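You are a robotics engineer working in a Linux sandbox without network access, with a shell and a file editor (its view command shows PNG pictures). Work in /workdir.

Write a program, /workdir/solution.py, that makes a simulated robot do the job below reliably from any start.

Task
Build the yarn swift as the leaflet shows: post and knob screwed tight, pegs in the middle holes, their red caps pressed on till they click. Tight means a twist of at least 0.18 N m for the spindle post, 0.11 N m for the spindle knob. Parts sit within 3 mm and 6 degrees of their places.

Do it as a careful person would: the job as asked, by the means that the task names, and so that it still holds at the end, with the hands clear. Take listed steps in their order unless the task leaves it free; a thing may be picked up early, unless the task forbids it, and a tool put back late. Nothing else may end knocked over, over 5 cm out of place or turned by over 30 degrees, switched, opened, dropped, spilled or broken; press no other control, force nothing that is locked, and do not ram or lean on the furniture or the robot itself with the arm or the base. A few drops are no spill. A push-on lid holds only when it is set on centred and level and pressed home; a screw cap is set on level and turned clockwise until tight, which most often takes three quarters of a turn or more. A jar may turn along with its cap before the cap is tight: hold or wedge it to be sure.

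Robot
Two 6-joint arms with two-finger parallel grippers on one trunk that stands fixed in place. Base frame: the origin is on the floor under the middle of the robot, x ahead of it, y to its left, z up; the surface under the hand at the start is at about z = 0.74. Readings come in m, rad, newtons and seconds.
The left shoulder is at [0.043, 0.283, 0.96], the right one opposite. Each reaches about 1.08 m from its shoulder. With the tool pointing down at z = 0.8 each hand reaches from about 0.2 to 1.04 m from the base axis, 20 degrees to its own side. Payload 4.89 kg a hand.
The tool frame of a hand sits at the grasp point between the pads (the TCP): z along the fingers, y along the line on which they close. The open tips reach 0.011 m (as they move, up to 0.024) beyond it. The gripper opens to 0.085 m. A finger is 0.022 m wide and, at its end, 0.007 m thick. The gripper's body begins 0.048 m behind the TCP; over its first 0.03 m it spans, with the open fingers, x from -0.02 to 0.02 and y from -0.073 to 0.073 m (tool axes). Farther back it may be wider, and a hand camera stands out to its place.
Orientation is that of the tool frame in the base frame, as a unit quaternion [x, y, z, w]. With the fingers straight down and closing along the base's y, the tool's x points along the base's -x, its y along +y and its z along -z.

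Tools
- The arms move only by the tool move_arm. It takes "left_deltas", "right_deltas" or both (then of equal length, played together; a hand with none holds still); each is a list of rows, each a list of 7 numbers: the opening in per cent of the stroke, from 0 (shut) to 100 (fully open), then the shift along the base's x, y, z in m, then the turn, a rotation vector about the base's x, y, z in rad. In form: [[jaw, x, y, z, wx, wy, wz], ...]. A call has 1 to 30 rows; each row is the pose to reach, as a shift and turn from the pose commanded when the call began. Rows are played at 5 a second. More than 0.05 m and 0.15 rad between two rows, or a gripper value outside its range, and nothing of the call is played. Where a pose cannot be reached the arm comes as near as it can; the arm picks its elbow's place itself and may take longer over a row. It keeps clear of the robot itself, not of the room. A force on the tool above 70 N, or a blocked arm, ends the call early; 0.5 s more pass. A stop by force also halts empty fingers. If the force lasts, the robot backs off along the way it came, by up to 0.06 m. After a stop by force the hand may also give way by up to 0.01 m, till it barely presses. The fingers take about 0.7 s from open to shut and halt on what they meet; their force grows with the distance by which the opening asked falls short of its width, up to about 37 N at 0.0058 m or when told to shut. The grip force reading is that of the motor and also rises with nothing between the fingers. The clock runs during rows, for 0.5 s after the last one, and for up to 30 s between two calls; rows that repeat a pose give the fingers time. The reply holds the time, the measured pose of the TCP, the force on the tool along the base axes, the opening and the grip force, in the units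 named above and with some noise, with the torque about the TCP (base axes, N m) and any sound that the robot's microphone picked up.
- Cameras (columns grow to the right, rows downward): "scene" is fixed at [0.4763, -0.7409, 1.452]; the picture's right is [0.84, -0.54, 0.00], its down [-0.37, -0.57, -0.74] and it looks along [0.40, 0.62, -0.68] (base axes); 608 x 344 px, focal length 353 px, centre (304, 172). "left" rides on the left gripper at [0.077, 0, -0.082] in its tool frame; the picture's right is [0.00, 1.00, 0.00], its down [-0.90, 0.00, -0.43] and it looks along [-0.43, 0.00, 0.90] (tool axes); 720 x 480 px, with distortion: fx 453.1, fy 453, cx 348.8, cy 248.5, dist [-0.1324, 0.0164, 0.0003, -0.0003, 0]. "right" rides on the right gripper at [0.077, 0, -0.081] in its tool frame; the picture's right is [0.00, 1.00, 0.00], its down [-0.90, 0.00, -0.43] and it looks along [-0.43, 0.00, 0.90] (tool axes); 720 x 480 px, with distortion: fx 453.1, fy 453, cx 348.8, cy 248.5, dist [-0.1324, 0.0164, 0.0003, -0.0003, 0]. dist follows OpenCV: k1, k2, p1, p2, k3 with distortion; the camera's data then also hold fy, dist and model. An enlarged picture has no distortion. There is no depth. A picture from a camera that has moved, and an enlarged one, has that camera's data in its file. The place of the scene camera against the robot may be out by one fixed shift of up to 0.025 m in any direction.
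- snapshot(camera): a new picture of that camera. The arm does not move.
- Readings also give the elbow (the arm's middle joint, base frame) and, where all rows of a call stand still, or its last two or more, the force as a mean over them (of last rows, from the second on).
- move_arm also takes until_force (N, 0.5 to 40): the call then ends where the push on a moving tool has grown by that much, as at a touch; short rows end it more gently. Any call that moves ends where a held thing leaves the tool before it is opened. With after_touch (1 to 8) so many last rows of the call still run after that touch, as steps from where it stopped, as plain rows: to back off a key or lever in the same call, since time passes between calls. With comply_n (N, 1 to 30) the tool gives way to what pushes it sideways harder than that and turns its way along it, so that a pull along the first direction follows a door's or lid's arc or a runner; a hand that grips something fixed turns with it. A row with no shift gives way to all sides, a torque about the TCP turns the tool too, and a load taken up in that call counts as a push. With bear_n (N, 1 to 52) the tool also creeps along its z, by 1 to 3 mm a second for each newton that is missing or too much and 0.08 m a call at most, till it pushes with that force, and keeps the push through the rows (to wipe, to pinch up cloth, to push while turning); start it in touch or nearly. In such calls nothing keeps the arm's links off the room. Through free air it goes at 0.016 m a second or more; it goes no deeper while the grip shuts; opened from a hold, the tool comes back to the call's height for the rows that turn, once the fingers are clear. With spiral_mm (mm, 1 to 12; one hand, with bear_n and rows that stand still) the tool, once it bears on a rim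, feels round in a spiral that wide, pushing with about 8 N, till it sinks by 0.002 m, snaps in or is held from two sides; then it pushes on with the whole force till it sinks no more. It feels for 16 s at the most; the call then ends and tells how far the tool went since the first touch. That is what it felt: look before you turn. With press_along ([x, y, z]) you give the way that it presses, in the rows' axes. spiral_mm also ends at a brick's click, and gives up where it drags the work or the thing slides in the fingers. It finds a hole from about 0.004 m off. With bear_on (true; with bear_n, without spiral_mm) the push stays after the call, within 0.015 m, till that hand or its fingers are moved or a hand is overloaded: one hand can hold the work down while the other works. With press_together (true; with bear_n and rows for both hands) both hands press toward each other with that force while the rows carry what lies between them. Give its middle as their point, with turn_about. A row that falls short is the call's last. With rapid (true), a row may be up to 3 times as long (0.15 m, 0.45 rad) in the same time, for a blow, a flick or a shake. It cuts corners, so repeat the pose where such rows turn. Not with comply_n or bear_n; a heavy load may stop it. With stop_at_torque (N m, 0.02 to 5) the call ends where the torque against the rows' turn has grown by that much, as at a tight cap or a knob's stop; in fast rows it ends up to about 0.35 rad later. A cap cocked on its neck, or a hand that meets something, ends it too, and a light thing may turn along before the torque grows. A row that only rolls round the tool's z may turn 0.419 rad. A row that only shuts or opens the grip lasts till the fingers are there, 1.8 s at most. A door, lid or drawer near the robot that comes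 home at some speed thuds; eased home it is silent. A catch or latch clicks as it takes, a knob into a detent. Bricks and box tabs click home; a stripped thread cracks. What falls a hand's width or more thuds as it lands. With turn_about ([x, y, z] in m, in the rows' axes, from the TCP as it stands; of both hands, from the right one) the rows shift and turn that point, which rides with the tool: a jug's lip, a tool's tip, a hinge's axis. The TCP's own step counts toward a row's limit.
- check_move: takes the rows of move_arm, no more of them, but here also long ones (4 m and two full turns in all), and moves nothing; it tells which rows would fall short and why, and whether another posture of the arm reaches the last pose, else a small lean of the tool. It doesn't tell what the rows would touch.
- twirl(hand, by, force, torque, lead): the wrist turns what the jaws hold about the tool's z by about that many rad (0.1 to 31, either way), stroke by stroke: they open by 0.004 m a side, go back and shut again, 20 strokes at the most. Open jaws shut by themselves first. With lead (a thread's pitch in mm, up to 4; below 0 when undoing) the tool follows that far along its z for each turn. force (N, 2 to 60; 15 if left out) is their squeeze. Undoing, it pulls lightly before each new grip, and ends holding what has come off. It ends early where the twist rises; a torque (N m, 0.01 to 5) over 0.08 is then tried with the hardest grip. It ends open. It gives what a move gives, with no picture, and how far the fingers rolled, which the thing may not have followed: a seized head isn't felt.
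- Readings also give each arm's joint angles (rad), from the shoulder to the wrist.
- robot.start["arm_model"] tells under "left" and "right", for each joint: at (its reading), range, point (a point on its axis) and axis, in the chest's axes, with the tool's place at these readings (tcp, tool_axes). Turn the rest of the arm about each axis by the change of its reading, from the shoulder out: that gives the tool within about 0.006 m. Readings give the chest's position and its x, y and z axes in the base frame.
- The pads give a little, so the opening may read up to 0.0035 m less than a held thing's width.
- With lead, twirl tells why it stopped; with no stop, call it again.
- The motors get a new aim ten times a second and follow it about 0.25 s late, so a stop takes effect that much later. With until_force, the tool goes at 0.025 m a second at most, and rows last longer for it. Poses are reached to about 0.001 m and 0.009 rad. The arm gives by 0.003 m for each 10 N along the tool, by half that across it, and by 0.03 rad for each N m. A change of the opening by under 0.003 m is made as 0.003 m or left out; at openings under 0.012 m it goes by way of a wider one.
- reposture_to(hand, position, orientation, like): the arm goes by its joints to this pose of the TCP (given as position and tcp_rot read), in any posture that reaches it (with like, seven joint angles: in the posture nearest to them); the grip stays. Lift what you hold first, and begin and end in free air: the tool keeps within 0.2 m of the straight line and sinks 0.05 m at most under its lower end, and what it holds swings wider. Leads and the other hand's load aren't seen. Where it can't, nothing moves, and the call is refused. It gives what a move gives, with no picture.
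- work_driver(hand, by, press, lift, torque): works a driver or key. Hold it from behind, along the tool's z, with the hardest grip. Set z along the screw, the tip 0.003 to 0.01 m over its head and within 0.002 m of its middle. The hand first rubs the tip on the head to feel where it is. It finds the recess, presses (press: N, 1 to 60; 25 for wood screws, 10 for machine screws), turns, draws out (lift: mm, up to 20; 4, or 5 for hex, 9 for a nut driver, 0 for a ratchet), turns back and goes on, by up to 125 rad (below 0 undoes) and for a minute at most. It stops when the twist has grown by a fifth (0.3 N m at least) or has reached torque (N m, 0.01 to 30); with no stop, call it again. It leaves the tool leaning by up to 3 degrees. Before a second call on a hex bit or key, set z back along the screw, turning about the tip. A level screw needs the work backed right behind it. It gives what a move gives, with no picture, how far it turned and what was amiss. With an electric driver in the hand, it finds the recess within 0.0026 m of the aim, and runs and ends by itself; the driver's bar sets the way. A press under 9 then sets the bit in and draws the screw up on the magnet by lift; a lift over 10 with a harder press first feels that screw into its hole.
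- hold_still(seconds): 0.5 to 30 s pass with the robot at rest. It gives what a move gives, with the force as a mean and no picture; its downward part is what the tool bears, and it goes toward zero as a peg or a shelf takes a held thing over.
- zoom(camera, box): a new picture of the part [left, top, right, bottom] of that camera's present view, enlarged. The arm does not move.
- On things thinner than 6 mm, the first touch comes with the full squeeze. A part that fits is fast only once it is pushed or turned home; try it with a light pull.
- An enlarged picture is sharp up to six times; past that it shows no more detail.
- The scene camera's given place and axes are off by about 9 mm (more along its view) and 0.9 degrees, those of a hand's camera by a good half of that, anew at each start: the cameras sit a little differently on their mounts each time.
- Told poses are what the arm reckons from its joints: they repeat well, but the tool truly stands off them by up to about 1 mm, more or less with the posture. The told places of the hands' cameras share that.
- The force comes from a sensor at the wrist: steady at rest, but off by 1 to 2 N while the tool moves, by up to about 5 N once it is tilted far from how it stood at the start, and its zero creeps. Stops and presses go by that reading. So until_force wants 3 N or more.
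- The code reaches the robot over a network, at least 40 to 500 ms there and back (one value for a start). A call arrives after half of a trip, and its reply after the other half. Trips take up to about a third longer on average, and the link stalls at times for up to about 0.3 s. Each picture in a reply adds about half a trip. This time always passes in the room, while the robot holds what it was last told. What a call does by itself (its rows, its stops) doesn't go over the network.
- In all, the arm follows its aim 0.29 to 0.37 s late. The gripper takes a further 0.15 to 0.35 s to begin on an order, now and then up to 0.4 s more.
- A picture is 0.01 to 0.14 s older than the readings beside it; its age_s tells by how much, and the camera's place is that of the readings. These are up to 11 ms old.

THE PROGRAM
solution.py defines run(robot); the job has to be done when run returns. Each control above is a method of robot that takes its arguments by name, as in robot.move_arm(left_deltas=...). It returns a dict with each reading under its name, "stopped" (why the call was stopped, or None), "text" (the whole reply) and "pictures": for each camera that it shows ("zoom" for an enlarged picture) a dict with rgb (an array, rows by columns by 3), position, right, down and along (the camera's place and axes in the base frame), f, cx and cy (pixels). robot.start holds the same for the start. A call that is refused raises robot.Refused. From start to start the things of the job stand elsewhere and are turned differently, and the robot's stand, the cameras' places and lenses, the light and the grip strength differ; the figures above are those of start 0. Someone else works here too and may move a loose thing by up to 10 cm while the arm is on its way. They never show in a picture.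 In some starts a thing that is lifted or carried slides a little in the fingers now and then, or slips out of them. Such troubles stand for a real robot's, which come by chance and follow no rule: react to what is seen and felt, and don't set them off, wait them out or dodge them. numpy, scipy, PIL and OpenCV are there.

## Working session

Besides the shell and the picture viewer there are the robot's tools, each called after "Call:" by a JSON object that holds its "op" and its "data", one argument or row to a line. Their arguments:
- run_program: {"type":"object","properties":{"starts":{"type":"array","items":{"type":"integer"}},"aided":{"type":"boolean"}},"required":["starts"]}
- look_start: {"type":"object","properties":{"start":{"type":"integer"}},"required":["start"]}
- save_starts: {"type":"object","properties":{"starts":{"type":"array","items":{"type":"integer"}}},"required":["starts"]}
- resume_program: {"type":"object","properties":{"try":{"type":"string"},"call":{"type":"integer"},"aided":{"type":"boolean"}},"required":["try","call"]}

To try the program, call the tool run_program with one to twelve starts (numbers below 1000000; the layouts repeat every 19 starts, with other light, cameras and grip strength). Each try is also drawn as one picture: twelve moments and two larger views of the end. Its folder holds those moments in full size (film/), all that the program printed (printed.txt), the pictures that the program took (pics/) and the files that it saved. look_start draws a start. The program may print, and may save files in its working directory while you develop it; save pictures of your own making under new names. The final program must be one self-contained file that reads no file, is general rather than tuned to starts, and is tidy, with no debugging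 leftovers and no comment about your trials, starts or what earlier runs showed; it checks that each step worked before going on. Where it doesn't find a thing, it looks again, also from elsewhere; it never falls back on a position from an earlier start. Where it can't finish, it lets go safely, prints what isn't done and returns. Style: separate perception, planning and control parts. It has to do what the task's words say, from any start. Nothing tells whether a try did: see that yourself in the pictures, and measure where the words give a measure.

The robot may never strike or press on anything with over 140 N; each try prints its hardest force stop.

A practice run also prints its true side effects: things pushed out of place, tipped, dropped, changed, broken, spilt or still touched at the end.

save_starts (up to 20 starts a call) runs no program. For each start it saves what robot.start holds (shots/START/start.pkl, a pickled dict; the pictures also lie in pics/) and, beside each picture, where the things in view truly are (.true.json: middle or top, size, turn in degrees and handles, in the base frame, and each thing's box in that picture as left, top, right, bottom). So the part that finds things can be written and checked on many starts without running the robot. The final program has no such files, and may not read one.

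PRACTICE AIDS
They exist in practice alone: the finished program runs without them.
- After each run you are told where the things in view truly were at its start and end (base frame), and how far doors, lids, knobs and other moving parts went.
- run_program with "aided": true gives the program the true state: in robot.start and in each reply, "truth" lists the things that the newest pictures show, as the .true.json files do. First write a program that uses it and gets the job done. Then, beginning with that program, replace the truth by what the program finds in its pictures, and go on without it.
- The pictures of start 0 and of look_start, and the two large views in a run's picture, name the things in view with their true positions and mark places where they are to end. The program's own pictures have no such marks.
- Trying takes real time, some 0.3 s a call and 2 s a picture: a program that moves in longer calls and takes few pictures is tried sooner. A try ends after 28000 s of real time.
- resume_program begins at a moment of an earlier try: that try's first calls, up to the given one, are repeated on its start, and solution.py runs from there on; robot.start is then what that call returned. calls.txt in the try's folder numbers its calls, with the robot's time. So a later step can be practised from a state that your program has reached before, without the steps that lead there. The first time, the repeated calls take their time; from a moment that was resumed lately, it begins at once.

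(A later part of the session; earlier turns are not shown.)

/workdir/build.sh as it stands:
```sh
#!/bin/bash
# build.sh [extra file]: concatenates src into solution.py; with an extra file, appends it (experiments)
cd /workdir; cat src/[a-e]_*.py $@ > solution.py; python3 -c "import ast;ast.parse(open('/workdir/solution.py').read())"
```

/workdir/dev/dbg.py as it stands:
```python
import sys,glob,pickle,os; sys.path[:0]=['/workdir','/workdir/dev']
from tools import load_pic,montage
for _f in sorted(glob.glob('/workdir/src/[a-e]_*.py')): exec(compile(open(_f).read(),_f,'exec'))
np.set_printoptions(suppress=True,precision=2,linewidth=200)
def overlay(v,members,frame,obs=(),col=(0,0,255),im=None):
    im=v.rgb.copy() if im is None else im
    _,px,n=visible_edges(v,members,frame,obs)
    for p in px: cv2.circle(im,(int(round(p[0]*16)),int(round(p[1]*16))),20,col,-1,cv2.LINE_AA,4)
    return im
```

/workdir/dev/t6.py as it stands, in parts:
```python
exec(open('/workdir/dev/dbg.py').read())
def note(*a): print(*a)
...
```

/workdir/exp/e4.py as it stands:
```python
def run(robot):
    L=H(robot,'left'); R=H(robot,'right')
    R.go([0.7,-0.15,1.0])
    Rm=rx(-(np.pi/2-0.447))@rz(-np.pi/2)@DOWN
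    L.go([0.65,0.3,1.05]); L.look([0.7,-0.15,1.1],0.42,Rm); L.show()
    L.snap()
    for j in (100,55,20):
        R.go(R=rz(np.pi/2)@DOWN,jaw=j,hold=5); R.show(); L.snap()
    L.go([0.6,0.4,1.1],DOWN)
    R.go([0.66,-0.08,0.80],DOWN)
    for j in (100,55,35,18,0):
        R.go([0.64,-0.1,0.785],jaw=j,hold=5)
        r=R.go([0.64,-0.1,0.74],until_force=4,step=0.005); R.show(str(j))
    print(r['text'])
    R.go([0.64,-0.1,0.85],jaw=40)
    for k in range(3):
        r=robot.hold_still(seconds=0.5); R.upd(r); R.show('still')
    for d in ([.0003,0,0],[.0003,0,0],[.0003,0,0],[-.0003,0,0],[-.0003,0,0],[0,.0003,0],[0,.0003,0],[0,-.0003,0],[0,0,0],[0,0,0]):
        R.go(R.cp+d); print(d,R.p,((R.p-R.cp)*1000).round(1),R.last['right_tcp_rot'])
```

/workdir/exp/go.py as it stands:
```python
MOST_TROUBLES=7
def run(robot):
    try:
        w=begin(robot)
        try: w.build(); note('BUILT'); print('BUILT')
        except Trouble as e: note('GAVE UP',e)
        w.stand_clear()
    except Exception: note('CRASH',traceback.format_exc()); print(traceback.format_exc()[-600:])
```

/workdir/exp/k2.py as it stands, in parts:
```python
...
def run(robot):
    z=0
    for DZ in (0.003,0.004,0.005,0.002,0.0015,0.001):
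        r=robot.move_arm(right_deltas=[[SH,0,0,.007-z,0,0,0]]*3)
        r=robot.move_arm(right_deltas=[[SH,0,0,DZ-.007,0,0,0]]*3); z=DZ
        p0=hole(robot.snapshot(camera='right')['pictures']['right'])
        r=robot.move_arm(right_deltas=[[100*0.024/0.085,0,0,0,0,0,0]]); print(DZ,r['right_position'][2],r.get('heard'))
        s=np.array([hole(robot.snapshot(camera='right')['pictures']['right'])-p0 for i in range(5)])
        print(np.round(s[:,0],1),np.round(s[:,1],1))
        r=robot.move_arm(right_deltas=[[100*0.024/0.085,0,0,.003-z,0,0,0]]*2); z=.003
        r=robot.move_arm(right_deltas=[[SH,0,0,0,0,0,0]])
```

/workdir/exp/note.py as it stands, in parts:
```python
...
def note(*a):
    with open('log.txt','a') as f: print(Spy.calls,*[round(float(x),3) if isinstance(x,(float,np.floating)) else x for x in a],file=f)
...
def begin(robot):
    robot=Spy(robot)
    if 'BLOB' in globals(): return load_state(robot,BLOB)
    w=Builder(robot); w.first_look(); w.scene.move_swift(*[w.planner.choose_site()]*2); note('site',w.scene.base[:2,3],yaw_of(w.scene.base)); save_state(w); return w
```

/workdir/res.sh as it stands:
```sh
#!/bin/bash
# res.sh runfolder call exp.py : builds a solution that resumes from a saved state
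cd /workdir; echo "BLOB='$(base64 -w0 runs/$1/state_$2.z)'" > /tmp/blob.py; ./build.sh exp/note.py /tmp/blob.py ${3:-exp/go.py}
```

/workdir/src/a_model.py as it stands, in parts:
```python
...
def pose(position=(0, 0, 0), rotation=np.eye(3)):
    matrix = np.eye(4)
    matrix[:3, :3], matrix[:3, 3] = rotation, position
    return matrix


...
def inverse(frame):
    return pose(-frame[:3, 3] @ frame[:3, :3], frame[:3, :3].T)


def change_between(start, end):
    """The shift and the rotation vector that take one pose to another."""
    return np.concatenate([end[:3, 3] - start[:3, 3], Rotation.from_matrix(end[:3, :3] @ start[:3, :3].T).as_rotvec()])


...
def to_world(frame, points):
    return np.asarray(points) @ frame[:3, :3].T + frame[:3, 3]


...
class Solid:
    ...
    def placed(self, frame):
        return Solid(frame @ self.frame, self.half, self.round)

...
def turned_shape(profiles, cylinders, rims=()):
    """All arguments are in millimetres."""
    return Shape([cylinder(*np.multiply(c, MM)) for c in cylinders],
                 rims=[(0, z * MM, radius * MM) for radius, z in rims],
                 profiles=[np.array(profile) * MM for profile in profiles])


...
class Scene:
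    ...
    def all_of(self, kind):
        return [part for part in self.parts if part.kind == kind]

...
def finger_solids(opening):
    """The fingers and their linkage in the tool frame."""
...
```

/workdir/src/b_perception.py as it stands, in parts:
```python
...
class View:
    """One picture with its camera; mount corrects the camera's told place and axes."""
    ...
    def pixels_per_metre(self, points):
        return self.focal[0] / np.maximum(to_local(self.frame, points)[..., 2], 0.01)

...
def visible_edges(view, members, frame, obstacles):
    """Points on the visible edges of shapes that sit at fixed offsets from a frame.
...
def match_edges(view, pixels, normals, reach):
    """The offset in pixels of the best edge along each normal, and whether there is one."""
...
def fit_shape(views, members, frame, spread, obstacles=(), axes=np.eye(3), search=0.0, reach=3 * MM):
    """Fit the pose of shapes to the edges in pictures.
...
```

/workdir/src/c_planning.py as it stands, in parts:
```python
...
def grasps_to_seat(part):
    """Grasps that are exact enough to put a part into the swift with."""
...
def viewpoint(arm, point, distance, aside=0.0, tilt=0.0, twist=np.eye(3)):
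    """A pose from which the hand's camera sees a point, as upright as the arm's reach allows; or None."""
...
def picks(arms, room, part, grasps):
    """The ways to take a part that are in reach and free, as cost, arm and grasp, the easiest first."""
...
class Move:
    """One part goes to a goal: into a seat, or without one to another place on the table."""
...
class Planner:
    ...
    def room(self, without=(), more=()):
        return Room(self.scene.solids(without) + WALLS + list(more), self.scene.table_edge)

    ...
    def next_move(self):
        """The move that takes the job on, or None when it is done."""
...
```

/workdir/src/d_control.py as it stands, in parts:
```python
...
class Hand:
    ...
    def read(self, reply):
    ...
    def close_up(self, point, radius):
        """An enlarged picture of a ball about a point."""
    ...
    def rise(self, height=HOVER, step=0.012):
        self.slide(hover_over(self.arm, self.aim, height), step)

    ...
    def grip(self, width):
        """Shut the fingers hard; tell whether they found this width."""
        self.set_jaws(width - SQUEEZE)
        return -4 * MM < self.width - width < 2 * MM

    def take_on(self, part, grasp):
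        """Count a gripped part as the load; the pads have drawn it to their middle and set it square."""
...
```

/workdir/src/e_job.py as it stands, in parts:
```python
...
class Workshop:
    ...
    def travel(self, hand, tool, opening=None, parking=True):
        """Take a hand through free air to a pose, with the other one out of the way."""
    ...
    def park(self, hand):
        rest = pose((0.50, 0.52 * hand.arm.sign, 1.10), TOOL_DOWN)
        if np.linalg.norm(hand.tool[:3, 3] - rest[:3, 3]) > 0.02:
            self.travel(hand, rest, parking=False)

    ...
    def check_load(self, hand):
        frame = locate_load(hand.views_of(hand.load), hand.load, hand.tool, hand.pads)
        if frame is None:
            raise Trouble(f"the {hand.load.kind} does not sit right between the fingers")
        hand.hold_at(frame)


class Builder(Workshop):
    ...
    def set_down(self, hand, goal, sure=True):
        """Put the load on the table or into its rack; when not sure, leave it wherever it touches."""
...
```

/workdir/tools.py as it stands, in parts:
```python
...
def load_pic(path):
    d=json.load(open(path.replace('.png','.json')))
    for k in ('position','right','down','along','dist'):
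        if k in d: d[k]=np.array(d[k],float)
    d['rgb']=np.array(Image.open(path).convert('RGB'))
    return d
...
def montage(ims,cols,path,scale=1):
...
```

View /tmp/a.png

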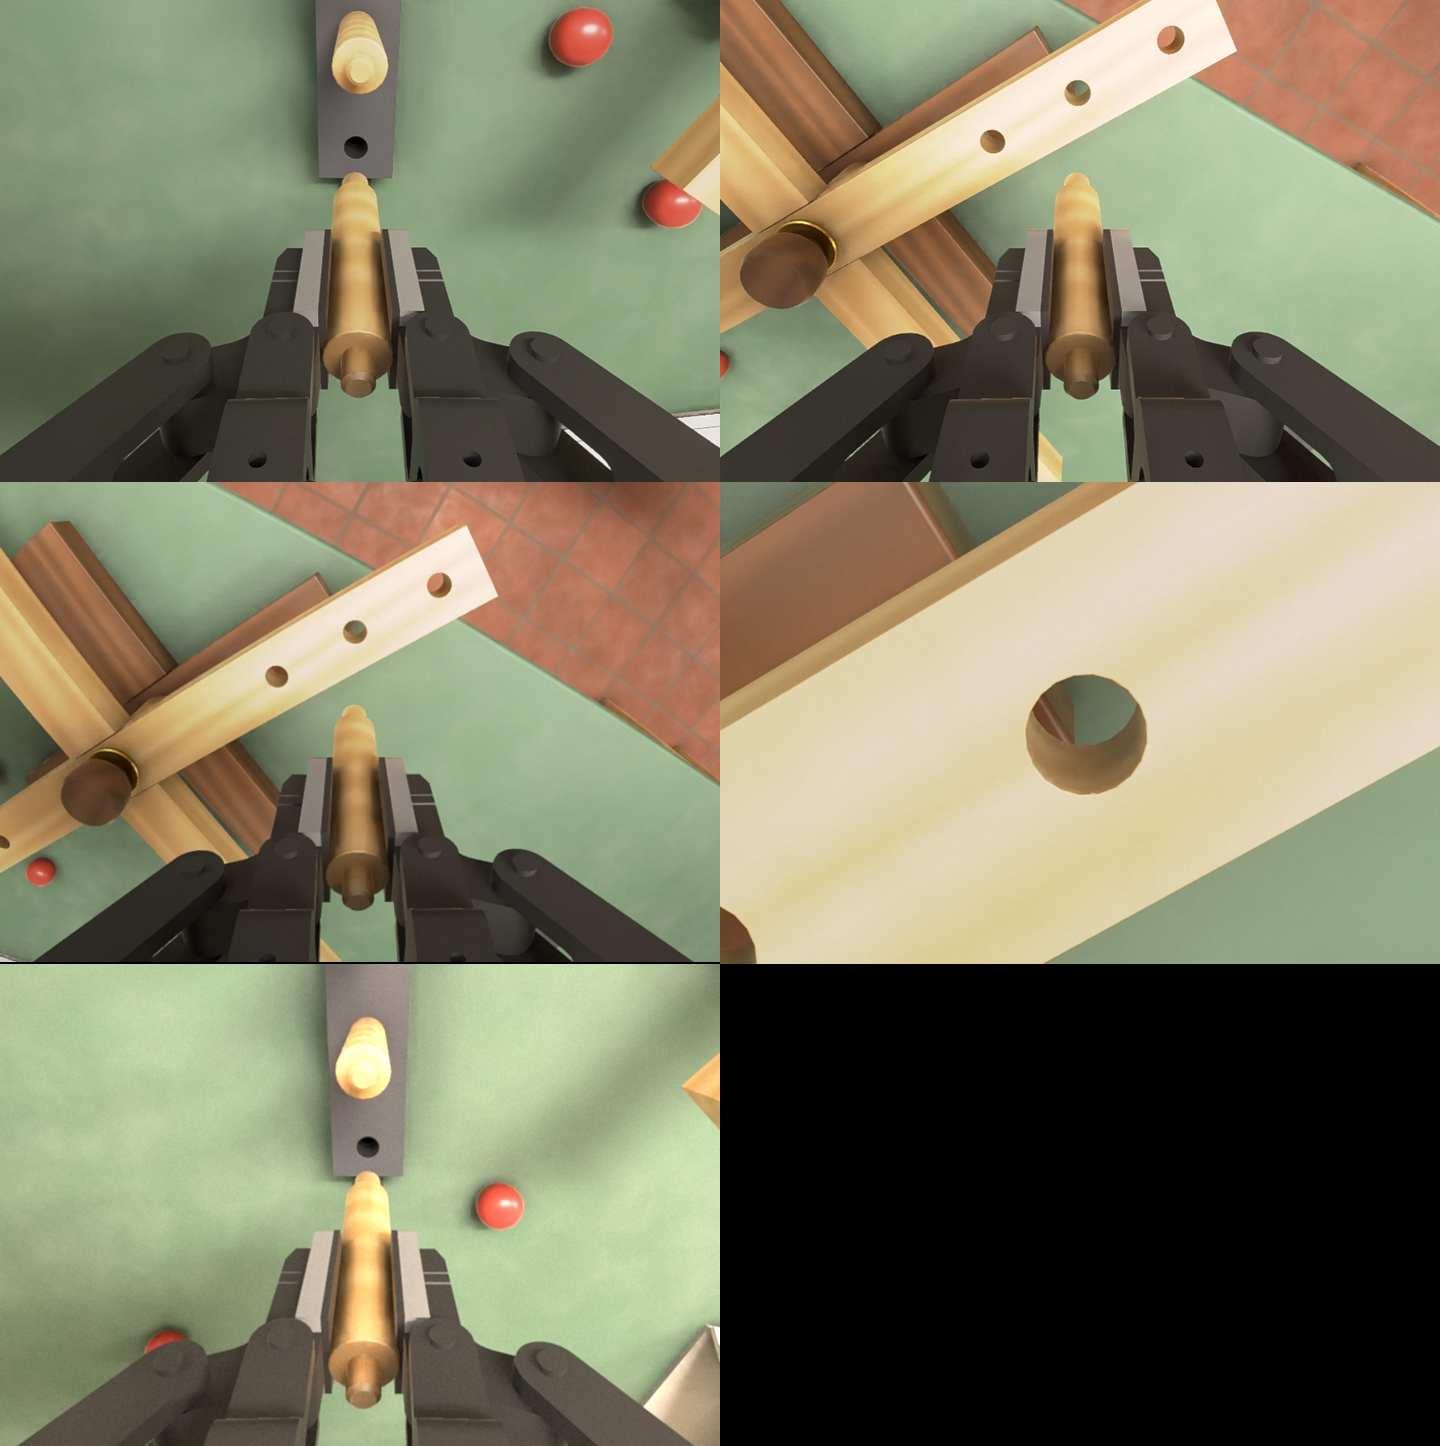

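```bash
cd /workdir && grep -n "STATE\|PICK" runs/030_start1/log.txt | sed -n 18,34p | cut -c1-110; cat > exp/m1.py <<'EOF'
def side(w,R,L,zs,name):
    out=[]
    for z in zs:
        out.append(('R',z,R.close_up(to_world(R.load.frame,(0,0,z)),0.015)))
    w.travel(R,pose((0.78,-0.10,1.02),TOOL_DOWN))
    for tilt in (0.9,1.1):
        p=to_world(R.load.frame,(0,0,np.mean(zs)))
        t=viewpoint(L.arm,p,0.16,tilt=tilt)
        note('view',t is None)
        if t is None: continue
        w.travel(L,t,parking=False)
        for z in zs: out.append(('L',z,L.close_up(to_world(R.load.frame,(0,0,z)),0.015)))
    pickle.dump(dict(frame=R.load.frame,tool=R.tool,grasp=R.grasp.tool,views=[(s,z,dict(vars(v),fingers=[])) for s,z,v in out]),open(name,'wb'))
    w.park(L)
def run(robot):
    try:
        w=begin(robot); R,L=w.hands['right'],w.hands['left']
        m=w.planner.next_move(); note(m.part.kind,m.arm.side)
        w.grip(R,m); R.take_on(m.part,m.grasp); R.rise(); w.check_load(R)
        side(w,R,L,(-0.01,0.0,0.078),'peg.pkl')
        w.set_down(R,m.part.origin)
        cap=min(w.scene.all_of('cap'),key=lambda c:np.linalg.norm(c.frame[:2,3]-(0.75,-0.3)))
        c,a,g=next(picks([R.arm],w.planner.room([cap]),cap,grasps_to_seat(cap)))
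        m=Move(cap,a,g,cap.frame,c); w.grip(R,m); R.take_on(m.part,m.grasp); R.rise(); w.check_load(R)
        side(w,R,L,(0.01,),'cap.pkl')
    except Exception: note('CRASH',traceback.format_exc()); print(traceback.format_exc()[-600:])
EOF
```

```text
122:259 PICK lower arm seat left 0.856 1.142 [0.93 0.45 0.74] [0.2  1.05 0.95 0.   0.   0.3 ]
134:283 STATE 634
135:283 PICK upper arm seat right 0.456 0.867 [ 0.82 -0.44  0.74] [-0.19  0.96  1.15  0.    0.   -0.42]
146:307 STATE 678
147:307 PICK washer seat left 0.0 0.983 [0.86 0.26 0.75] [-0.04  0.99  1.05  0.    0.   -0.04]
158:326 STATE 718
159:326 PICK knob seat left 0.0 0.242 [0.73 0.25 0.74] [-0.05  0.73  1.58  0.    0.   -0.05]
186:402 STATE 911
187:402 PICK peg seat right 0.0 0.023 [ 0.91 -0.34  0.76] [-0.06  1.03  0.84  0.    0.   -0.06]
202:422 STATE 958
203:422 PICK peg seat right 0.0 0.025 [ 0.86 -0.34  0.76] [-0.06  0.9   1.1   0.    0.   -0.06]
218:440 STATE 993
219:440 PICK peg seat right 0.0 0.027 [ 0.81 -0.34  0.76] [-0.07  0.78  1.32  0.    0.   -0.07]
234:457 STATE 1025
235:457 PICK peg seat right 0.0 0.053 [ 0.76 -0.34  0.76] [-0.07  0.68  1.51  0.    0.   -0.07]
250:475 STATE 1060
251:475 PICK cap seat right 0.0 0.378 [ 0.66 -0.39  0.74] [-0.17  0.6   1.86  0.    0.    0.09]
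```

```bash
cd /workdir && ./res.sh 030_start1 402 exp/m1.py
```

```text
(no output)
```

Call:
{"op": "resume_program", "data": {
  "try": "030_start1",
  "call": 402,
  "aided": true
}}

```text
start 1: the program ran to its end; ended at 939 s after 13 calls; force stops 0; side effects: none; picture: runs/035_start1/film.png
truly, at the start (base frame, m): 
truly, at the end (base frame, m): studded foot bar middle [0.729, -0.12, 0.756], turned -120.0 degrees; cross foot bar middle [0.729, -0.119, 0.751], turned 150.0 degrees; swift arm middle [0.729, -0.12, 0.824], turned 58.0 degrees; swift arm middle [0.729, -0.119, 0.824], turned -32.0 degrees; brass washer middle [0.728, -0.12, 0.834], turned -135.0 degrees; yarn peg middle [0.755, -0.335, 0.793], turned -90.0 degrees; yarn peg middle [0.805, -0.335, 0.793], turned -90.0 degrees; yarn peg middle [0.855, -0.335, 0.793], turned -90.0 degrees; yarn peg middle [0.816, -0.264, 0.748], turned -100.0 degrees; spindle knob middle [0.729, -0.12, 0.849], turned -5.0 degrees; peg cap middle [0.66, -0.39, 0.75], turned -139.0 degrees; peg cap middle [0.937, -0.178, 0.75], turned -62.0 degrees; peg cap middle [0.858, -0.24, 0.75], turned -69.0 degrees; peg cap middle [0.959, -0.097, 0.75], turned -147.0 degrees; leaflet middle [1.169, -0.014, 0.873], turned -80.0 degrees
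olution.py", line 2260, in side
    w.travel(R,pose((0.78,-0.10,1.02),TOOL_DOWN))
    ~~~~~~~~^^^^^^^^^^^^^^^^^^^^^^^^^^^^^^^^^^^^^
  File "solution.py", line 1908, in travel
    hand.follow(stops)
    ~~~~~~~~~~~^^^^^^^
  File "solution.py", line 1751, in follow
    if stopped := self.play([self.arm.tool(posture) for posture in way[first:first + 20]]):
                  ~~~~~~~~~^^^^^^^^^^^^^^^^^^^^^^^^^^^^^^^^^^^^^^^^^^^^^^^^^^^^^^^^^^^^^^^
  File "solution.py", line 1742, in play
    raise Trouble(f"the {part.kind} left the {self.side} hand")
<run_path>.Trouble: the peg left the right hand
```

```bash
cd /workdir; grep -B1 "PICK peg" runs/030_start2/log.txt | head -2; ./res.sh 030_start2 $(grep -B1 "PICK peg" runs/030_start2/log.txt | head -1 | cut -d' ' -f1) exp/m1.py
```

```text
421 STATE 963
421 PICK peg seat right 0.0 0.017 [ 0.91 -0.34  0.76] [-0.06  1.03  0.84  0.    0.   -0.06]
```

Call:
{"op": "resume_program", "data": {
  "try": "030_start2",
  "call": 421,
  "aided": true
}}

```text
start 2: the program ran to its end; ended at 1057 s after 46 calls; force stops 0; side effects: sw tip0 is still touched; picture: runs/036_start2/film.png
truly, at the start (base frame, m): 
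truly, at the end (base frame, m):
```

```bash
cd /workdir && cat runs/036_start2/log.txt | cut -c1-140; ls runs/036_start2 runs/036_start2/pics
```

```text
421 peg right
421 PICK peg seat right 0.0 0.017 [ 0.91 -0.34  0.76] [-0.06  1.03  0.84  0.    0.   -0.06]
425 inspect peg [-0.45  0.16  0.  ] 0.979 192
427  down None [ 0.01  0.52 -0.1 ]
428  closed 14.8 [0.1 0.8 0.1]
430 in hand peg [-0.23 -0.09  0.    0.    0.14  0.27] 0.8 100
430    slid? [-0.21 -0.09 -0.13 -0.   -1.83  0.14] 0.81 100
430    firm
434 view False
439 view False
447 in hand peg [ 0.52  0.16  0.   -0.    3.61  0.19] 0.88 100
447    slid? [ 0.66  0.17 -0.04 -0.    5.82  0.21] 0.881 101
447    firm
449  lowered [-0.62 -0.25 -0.2 ] [0.2 0.7 0. ] [-0.12  0.02  0.  ]
451 PICK cap by right 0.0 0.262 [ 0.71 -0.24  0.74] [0.07 0.72 1.62 0.   0.   0.33]
453 inspect cap [0.07 0.25 0.  ] 0.963 82
455  down None [-0.15  0.1  -0.41]
456  closed 23.0 [-0.1  0.4  0. ]
458 in hand cap [ 0.6  -0.14  0.   -0.   -0.    0.  ] 0.913 46
460 view False
463 view False
runs/036_start2:
calls.txt
cap.pkl
film
film.png
log.txt
peg.pkl
pics
printed.txt
solution.py

runs/036_start2/pics:
472_left.json
472_left.png
477_zoom.json
477_zoom.png
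482_zoom.json
482_zoom.png
483_zoom.json
483_zoom.png
484_zoom.json
484_zoom.png
485_zoom.json
485_zoom.png
489_zoom.json
489_zoom.png
490_zoom.json
490_zoom.png
491_zoom.json
491_zoom.png
493_zoom.json
493_zoom.png
494_zoom.json
494_zoom.png
495_zoom.json
495_zoom.png
499_zoom.json
499_zoom.png
506_zoom.json
506_zoom.png
511_zoom.json
511_zoom.png
512_zoom.json
512_zoom.png
516_zoom.json
516_zoom.png
518_zoom.json
518_zoom.png
```

```bash
cd /workdir && python3 -c "
from tools import *
P='runs/036_start2/pics/%d_zoom.png'
montage([P%i for i in (483,484,485,489,490,491,493,494,495,512,516,518)],3,'/tmp/a.png',0.66)"
```

```text
(no output)
```

View /tmp/a.png

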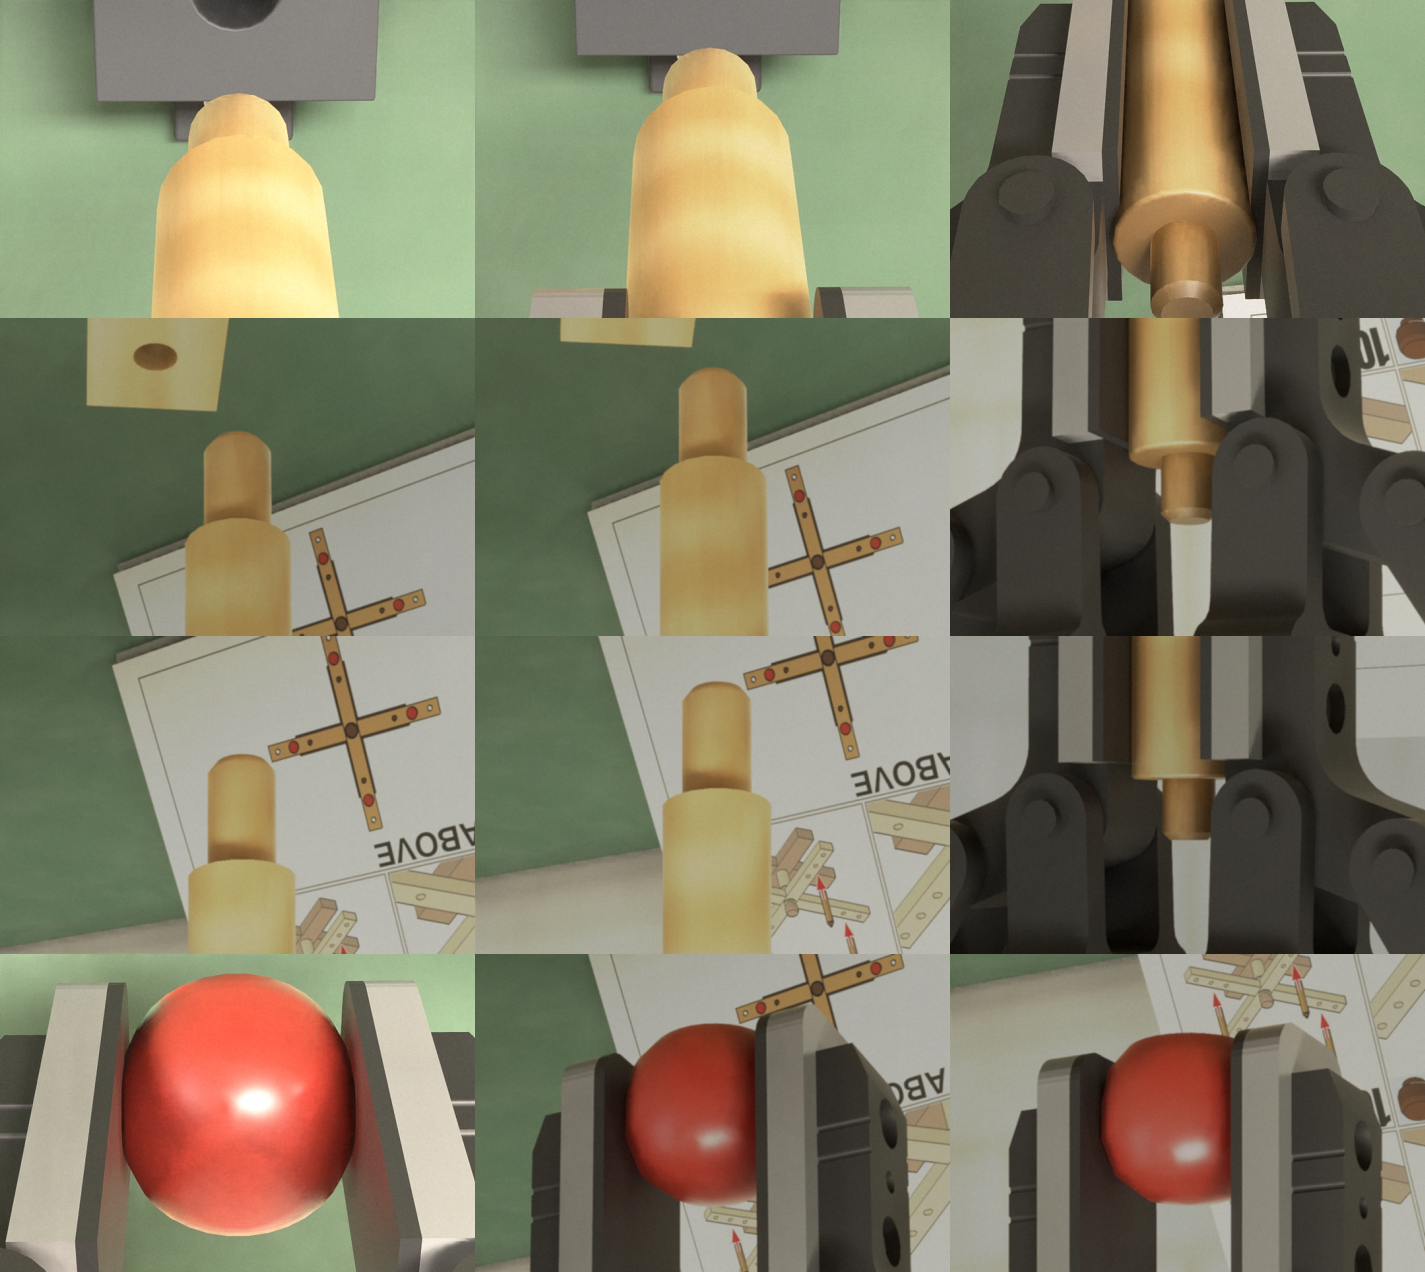

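```bash
cd /workdir && cat > dev/fitpeg.py <<'EOF'
exec(open('/workdir/dev/dbg.py').read())
def note(*a): pass
from scipy.optimize import minimize
D=pickle.load(open('runs/036_start2/peg.pkl','rb'))
def mk(d):
    v=View.__new__(View); vars(v).update(d); v._tensors={}; return v
V=[(s,z,mk(d)) for s,z,d in D['views']]
fR=V[0][2].told  # right views were taken before the travel
def peg(p):
    rf,lf,cf,rb,lb,cb,rt,lt,ct=p
    return turned_shape([[(rf-cf,-lf),(rf,-lf+cf),(rf,0)],[(rb-cb,0),(rb,cb),(rb,lb-cb),(rb-cb,lb)],[(rt,lb),(rt,lb+lt-ct),(rt-ct,lb+lt)]],[(rf,-lf,0),(rb,0,lb),(rt,lb,lb+lt)])
import json
pj=load_pic('runs/036_start2/pics/483_zoom.png')
# tool pose at the right views from calls: use camera told pose and the later tool/camera relation
lens=pickle.load(open('shots/2/start.pkl','rb'))
t0=pose(lens['right_position'],Rotation.from_quat(lens['right_tcp_rot']).as_matrix())
print(D['frame'][:3,3])
groups={'L':[v for s,z,v in V if s=='L'],'R':[v for s,z,v in V if s=='R']}
fing=lambda tool:[s.placed(tool) for s in finger_solids(0.0148)]
c0=View(lens['pictures']['right']).told
toolR=pose(groups['R'][0].told[:3,3]-(c0[:3,3]-t0[:3,3])@t0[:3,:3]@D['tool'][:3,:3].T,D['tool'][:3,:3])
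frames={'L':D['frame'],'R':toolR@inverse(D['grasp'])}
obs={'L':fing(D['tool']),'R':[]}
p=np.array([4.7,16,1.4,7.5,75,0.4,3.5,9,1.1])
def score(p,fr):
    tot=0;n=0
    for g in groups:
        for v in groups[g]:
            pts,px,nn=visible_edges(v,[(peg(p),np.eye(4))],fr[g],obs[g])
            if len(pts)==0: continue
            off,found=match_edges(v,px,nn,np.full(len(px),6.0))
            e=np.where(found,off,6)/v.pixels_per_metre(to_world(fr[g],pts))*1000
            tot+=np.log1p((e/0.1)**2).sum(); n+=len(e)
    return tot/n
for it in range(4):
    for g in groups:
        f=fit_shape(groups[g],[(peg(p),np.eye(4))],frames[g],(3*MM,3*MM,3*MM,.03,.03,0),obs[g],reach=2*MM if it==0 else .7*MM); print(g,change_between(frames[g],f.frame)*1000,f.support,f.count); frames[g]=f.frame
    for i in range(len(p)):
        c=[p+np.eye(len(p))[i]*d for d in np.arange(-.5,.51,.1)/(1+it//2)]; c=[x for x in c if x.min()>0.05]; p=min(c,key=lambda x:score(x,frames))
    print(p,score(p,frames))
print('R fit vs belief',change_between(toolR@inverse(D['grasp']),frames['R'])*1000)
ims=[overlay(v,[(peg(p),np.eye(4))],frames[s],obs[s]) for s,z,v in V]
montage([ims[i] for i in (0,2,6,8)],2,'/tmp/a.png',1.0)
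EOF
python3 dev/fitpeg.py
```

```text
[ 0.78 -0.1   0.96]
L [ 0.28  0.94  0.64  0.79 -5.78  0.  ] 0.9407407407407408 405
R [ 0.01  0.25 -0.22  3.58  3.13  0.01] 0.8957528957528957 259
[ 4.7 15.8  1.3  7.5 75.1  0.4  3.5  8.5  1.6] 0.9209124870533411
L [ 0.1  -0.05 -0.1   1.37  1.99  0.  ] 0.9604938271604938 405
R [ 0.03  0.   -0.1   0.02 -0.14  0.  ] 0.8996138996138996 259
[ 4.7 15.7  1.3  7.5 75.2  0.4  3.5  8.2  1.6] 0.9185301384476822
L [ 0.11 -0.06 -0.12  2.35  4.15  0.  ] 0.9727047146401985 403
R [ 0.04  0.   -0.14  0.05  0.26  0.  ] 0.8918918918918919 259
[ 4.7  15.6   1.3   7.5  75.2   0.35  3.55  8.25  1.55] 0.9275621502899404
L [-0.01  0.   -0.03  3.23  6.69 -0.  ] 0.9651741293532339 402
R [ 0.11  0.01 -0.23 -0.12  2.6   0.  ] 0.8715953307392996 257
[ 4.75 15.5   1.3   7.55 75.15  0.45  3.55  8.3   1.5 ] 0.9228675922794805
R fit vs belief [ 0.19  0.27 -0.69  3.51  5.86  0.01]
```

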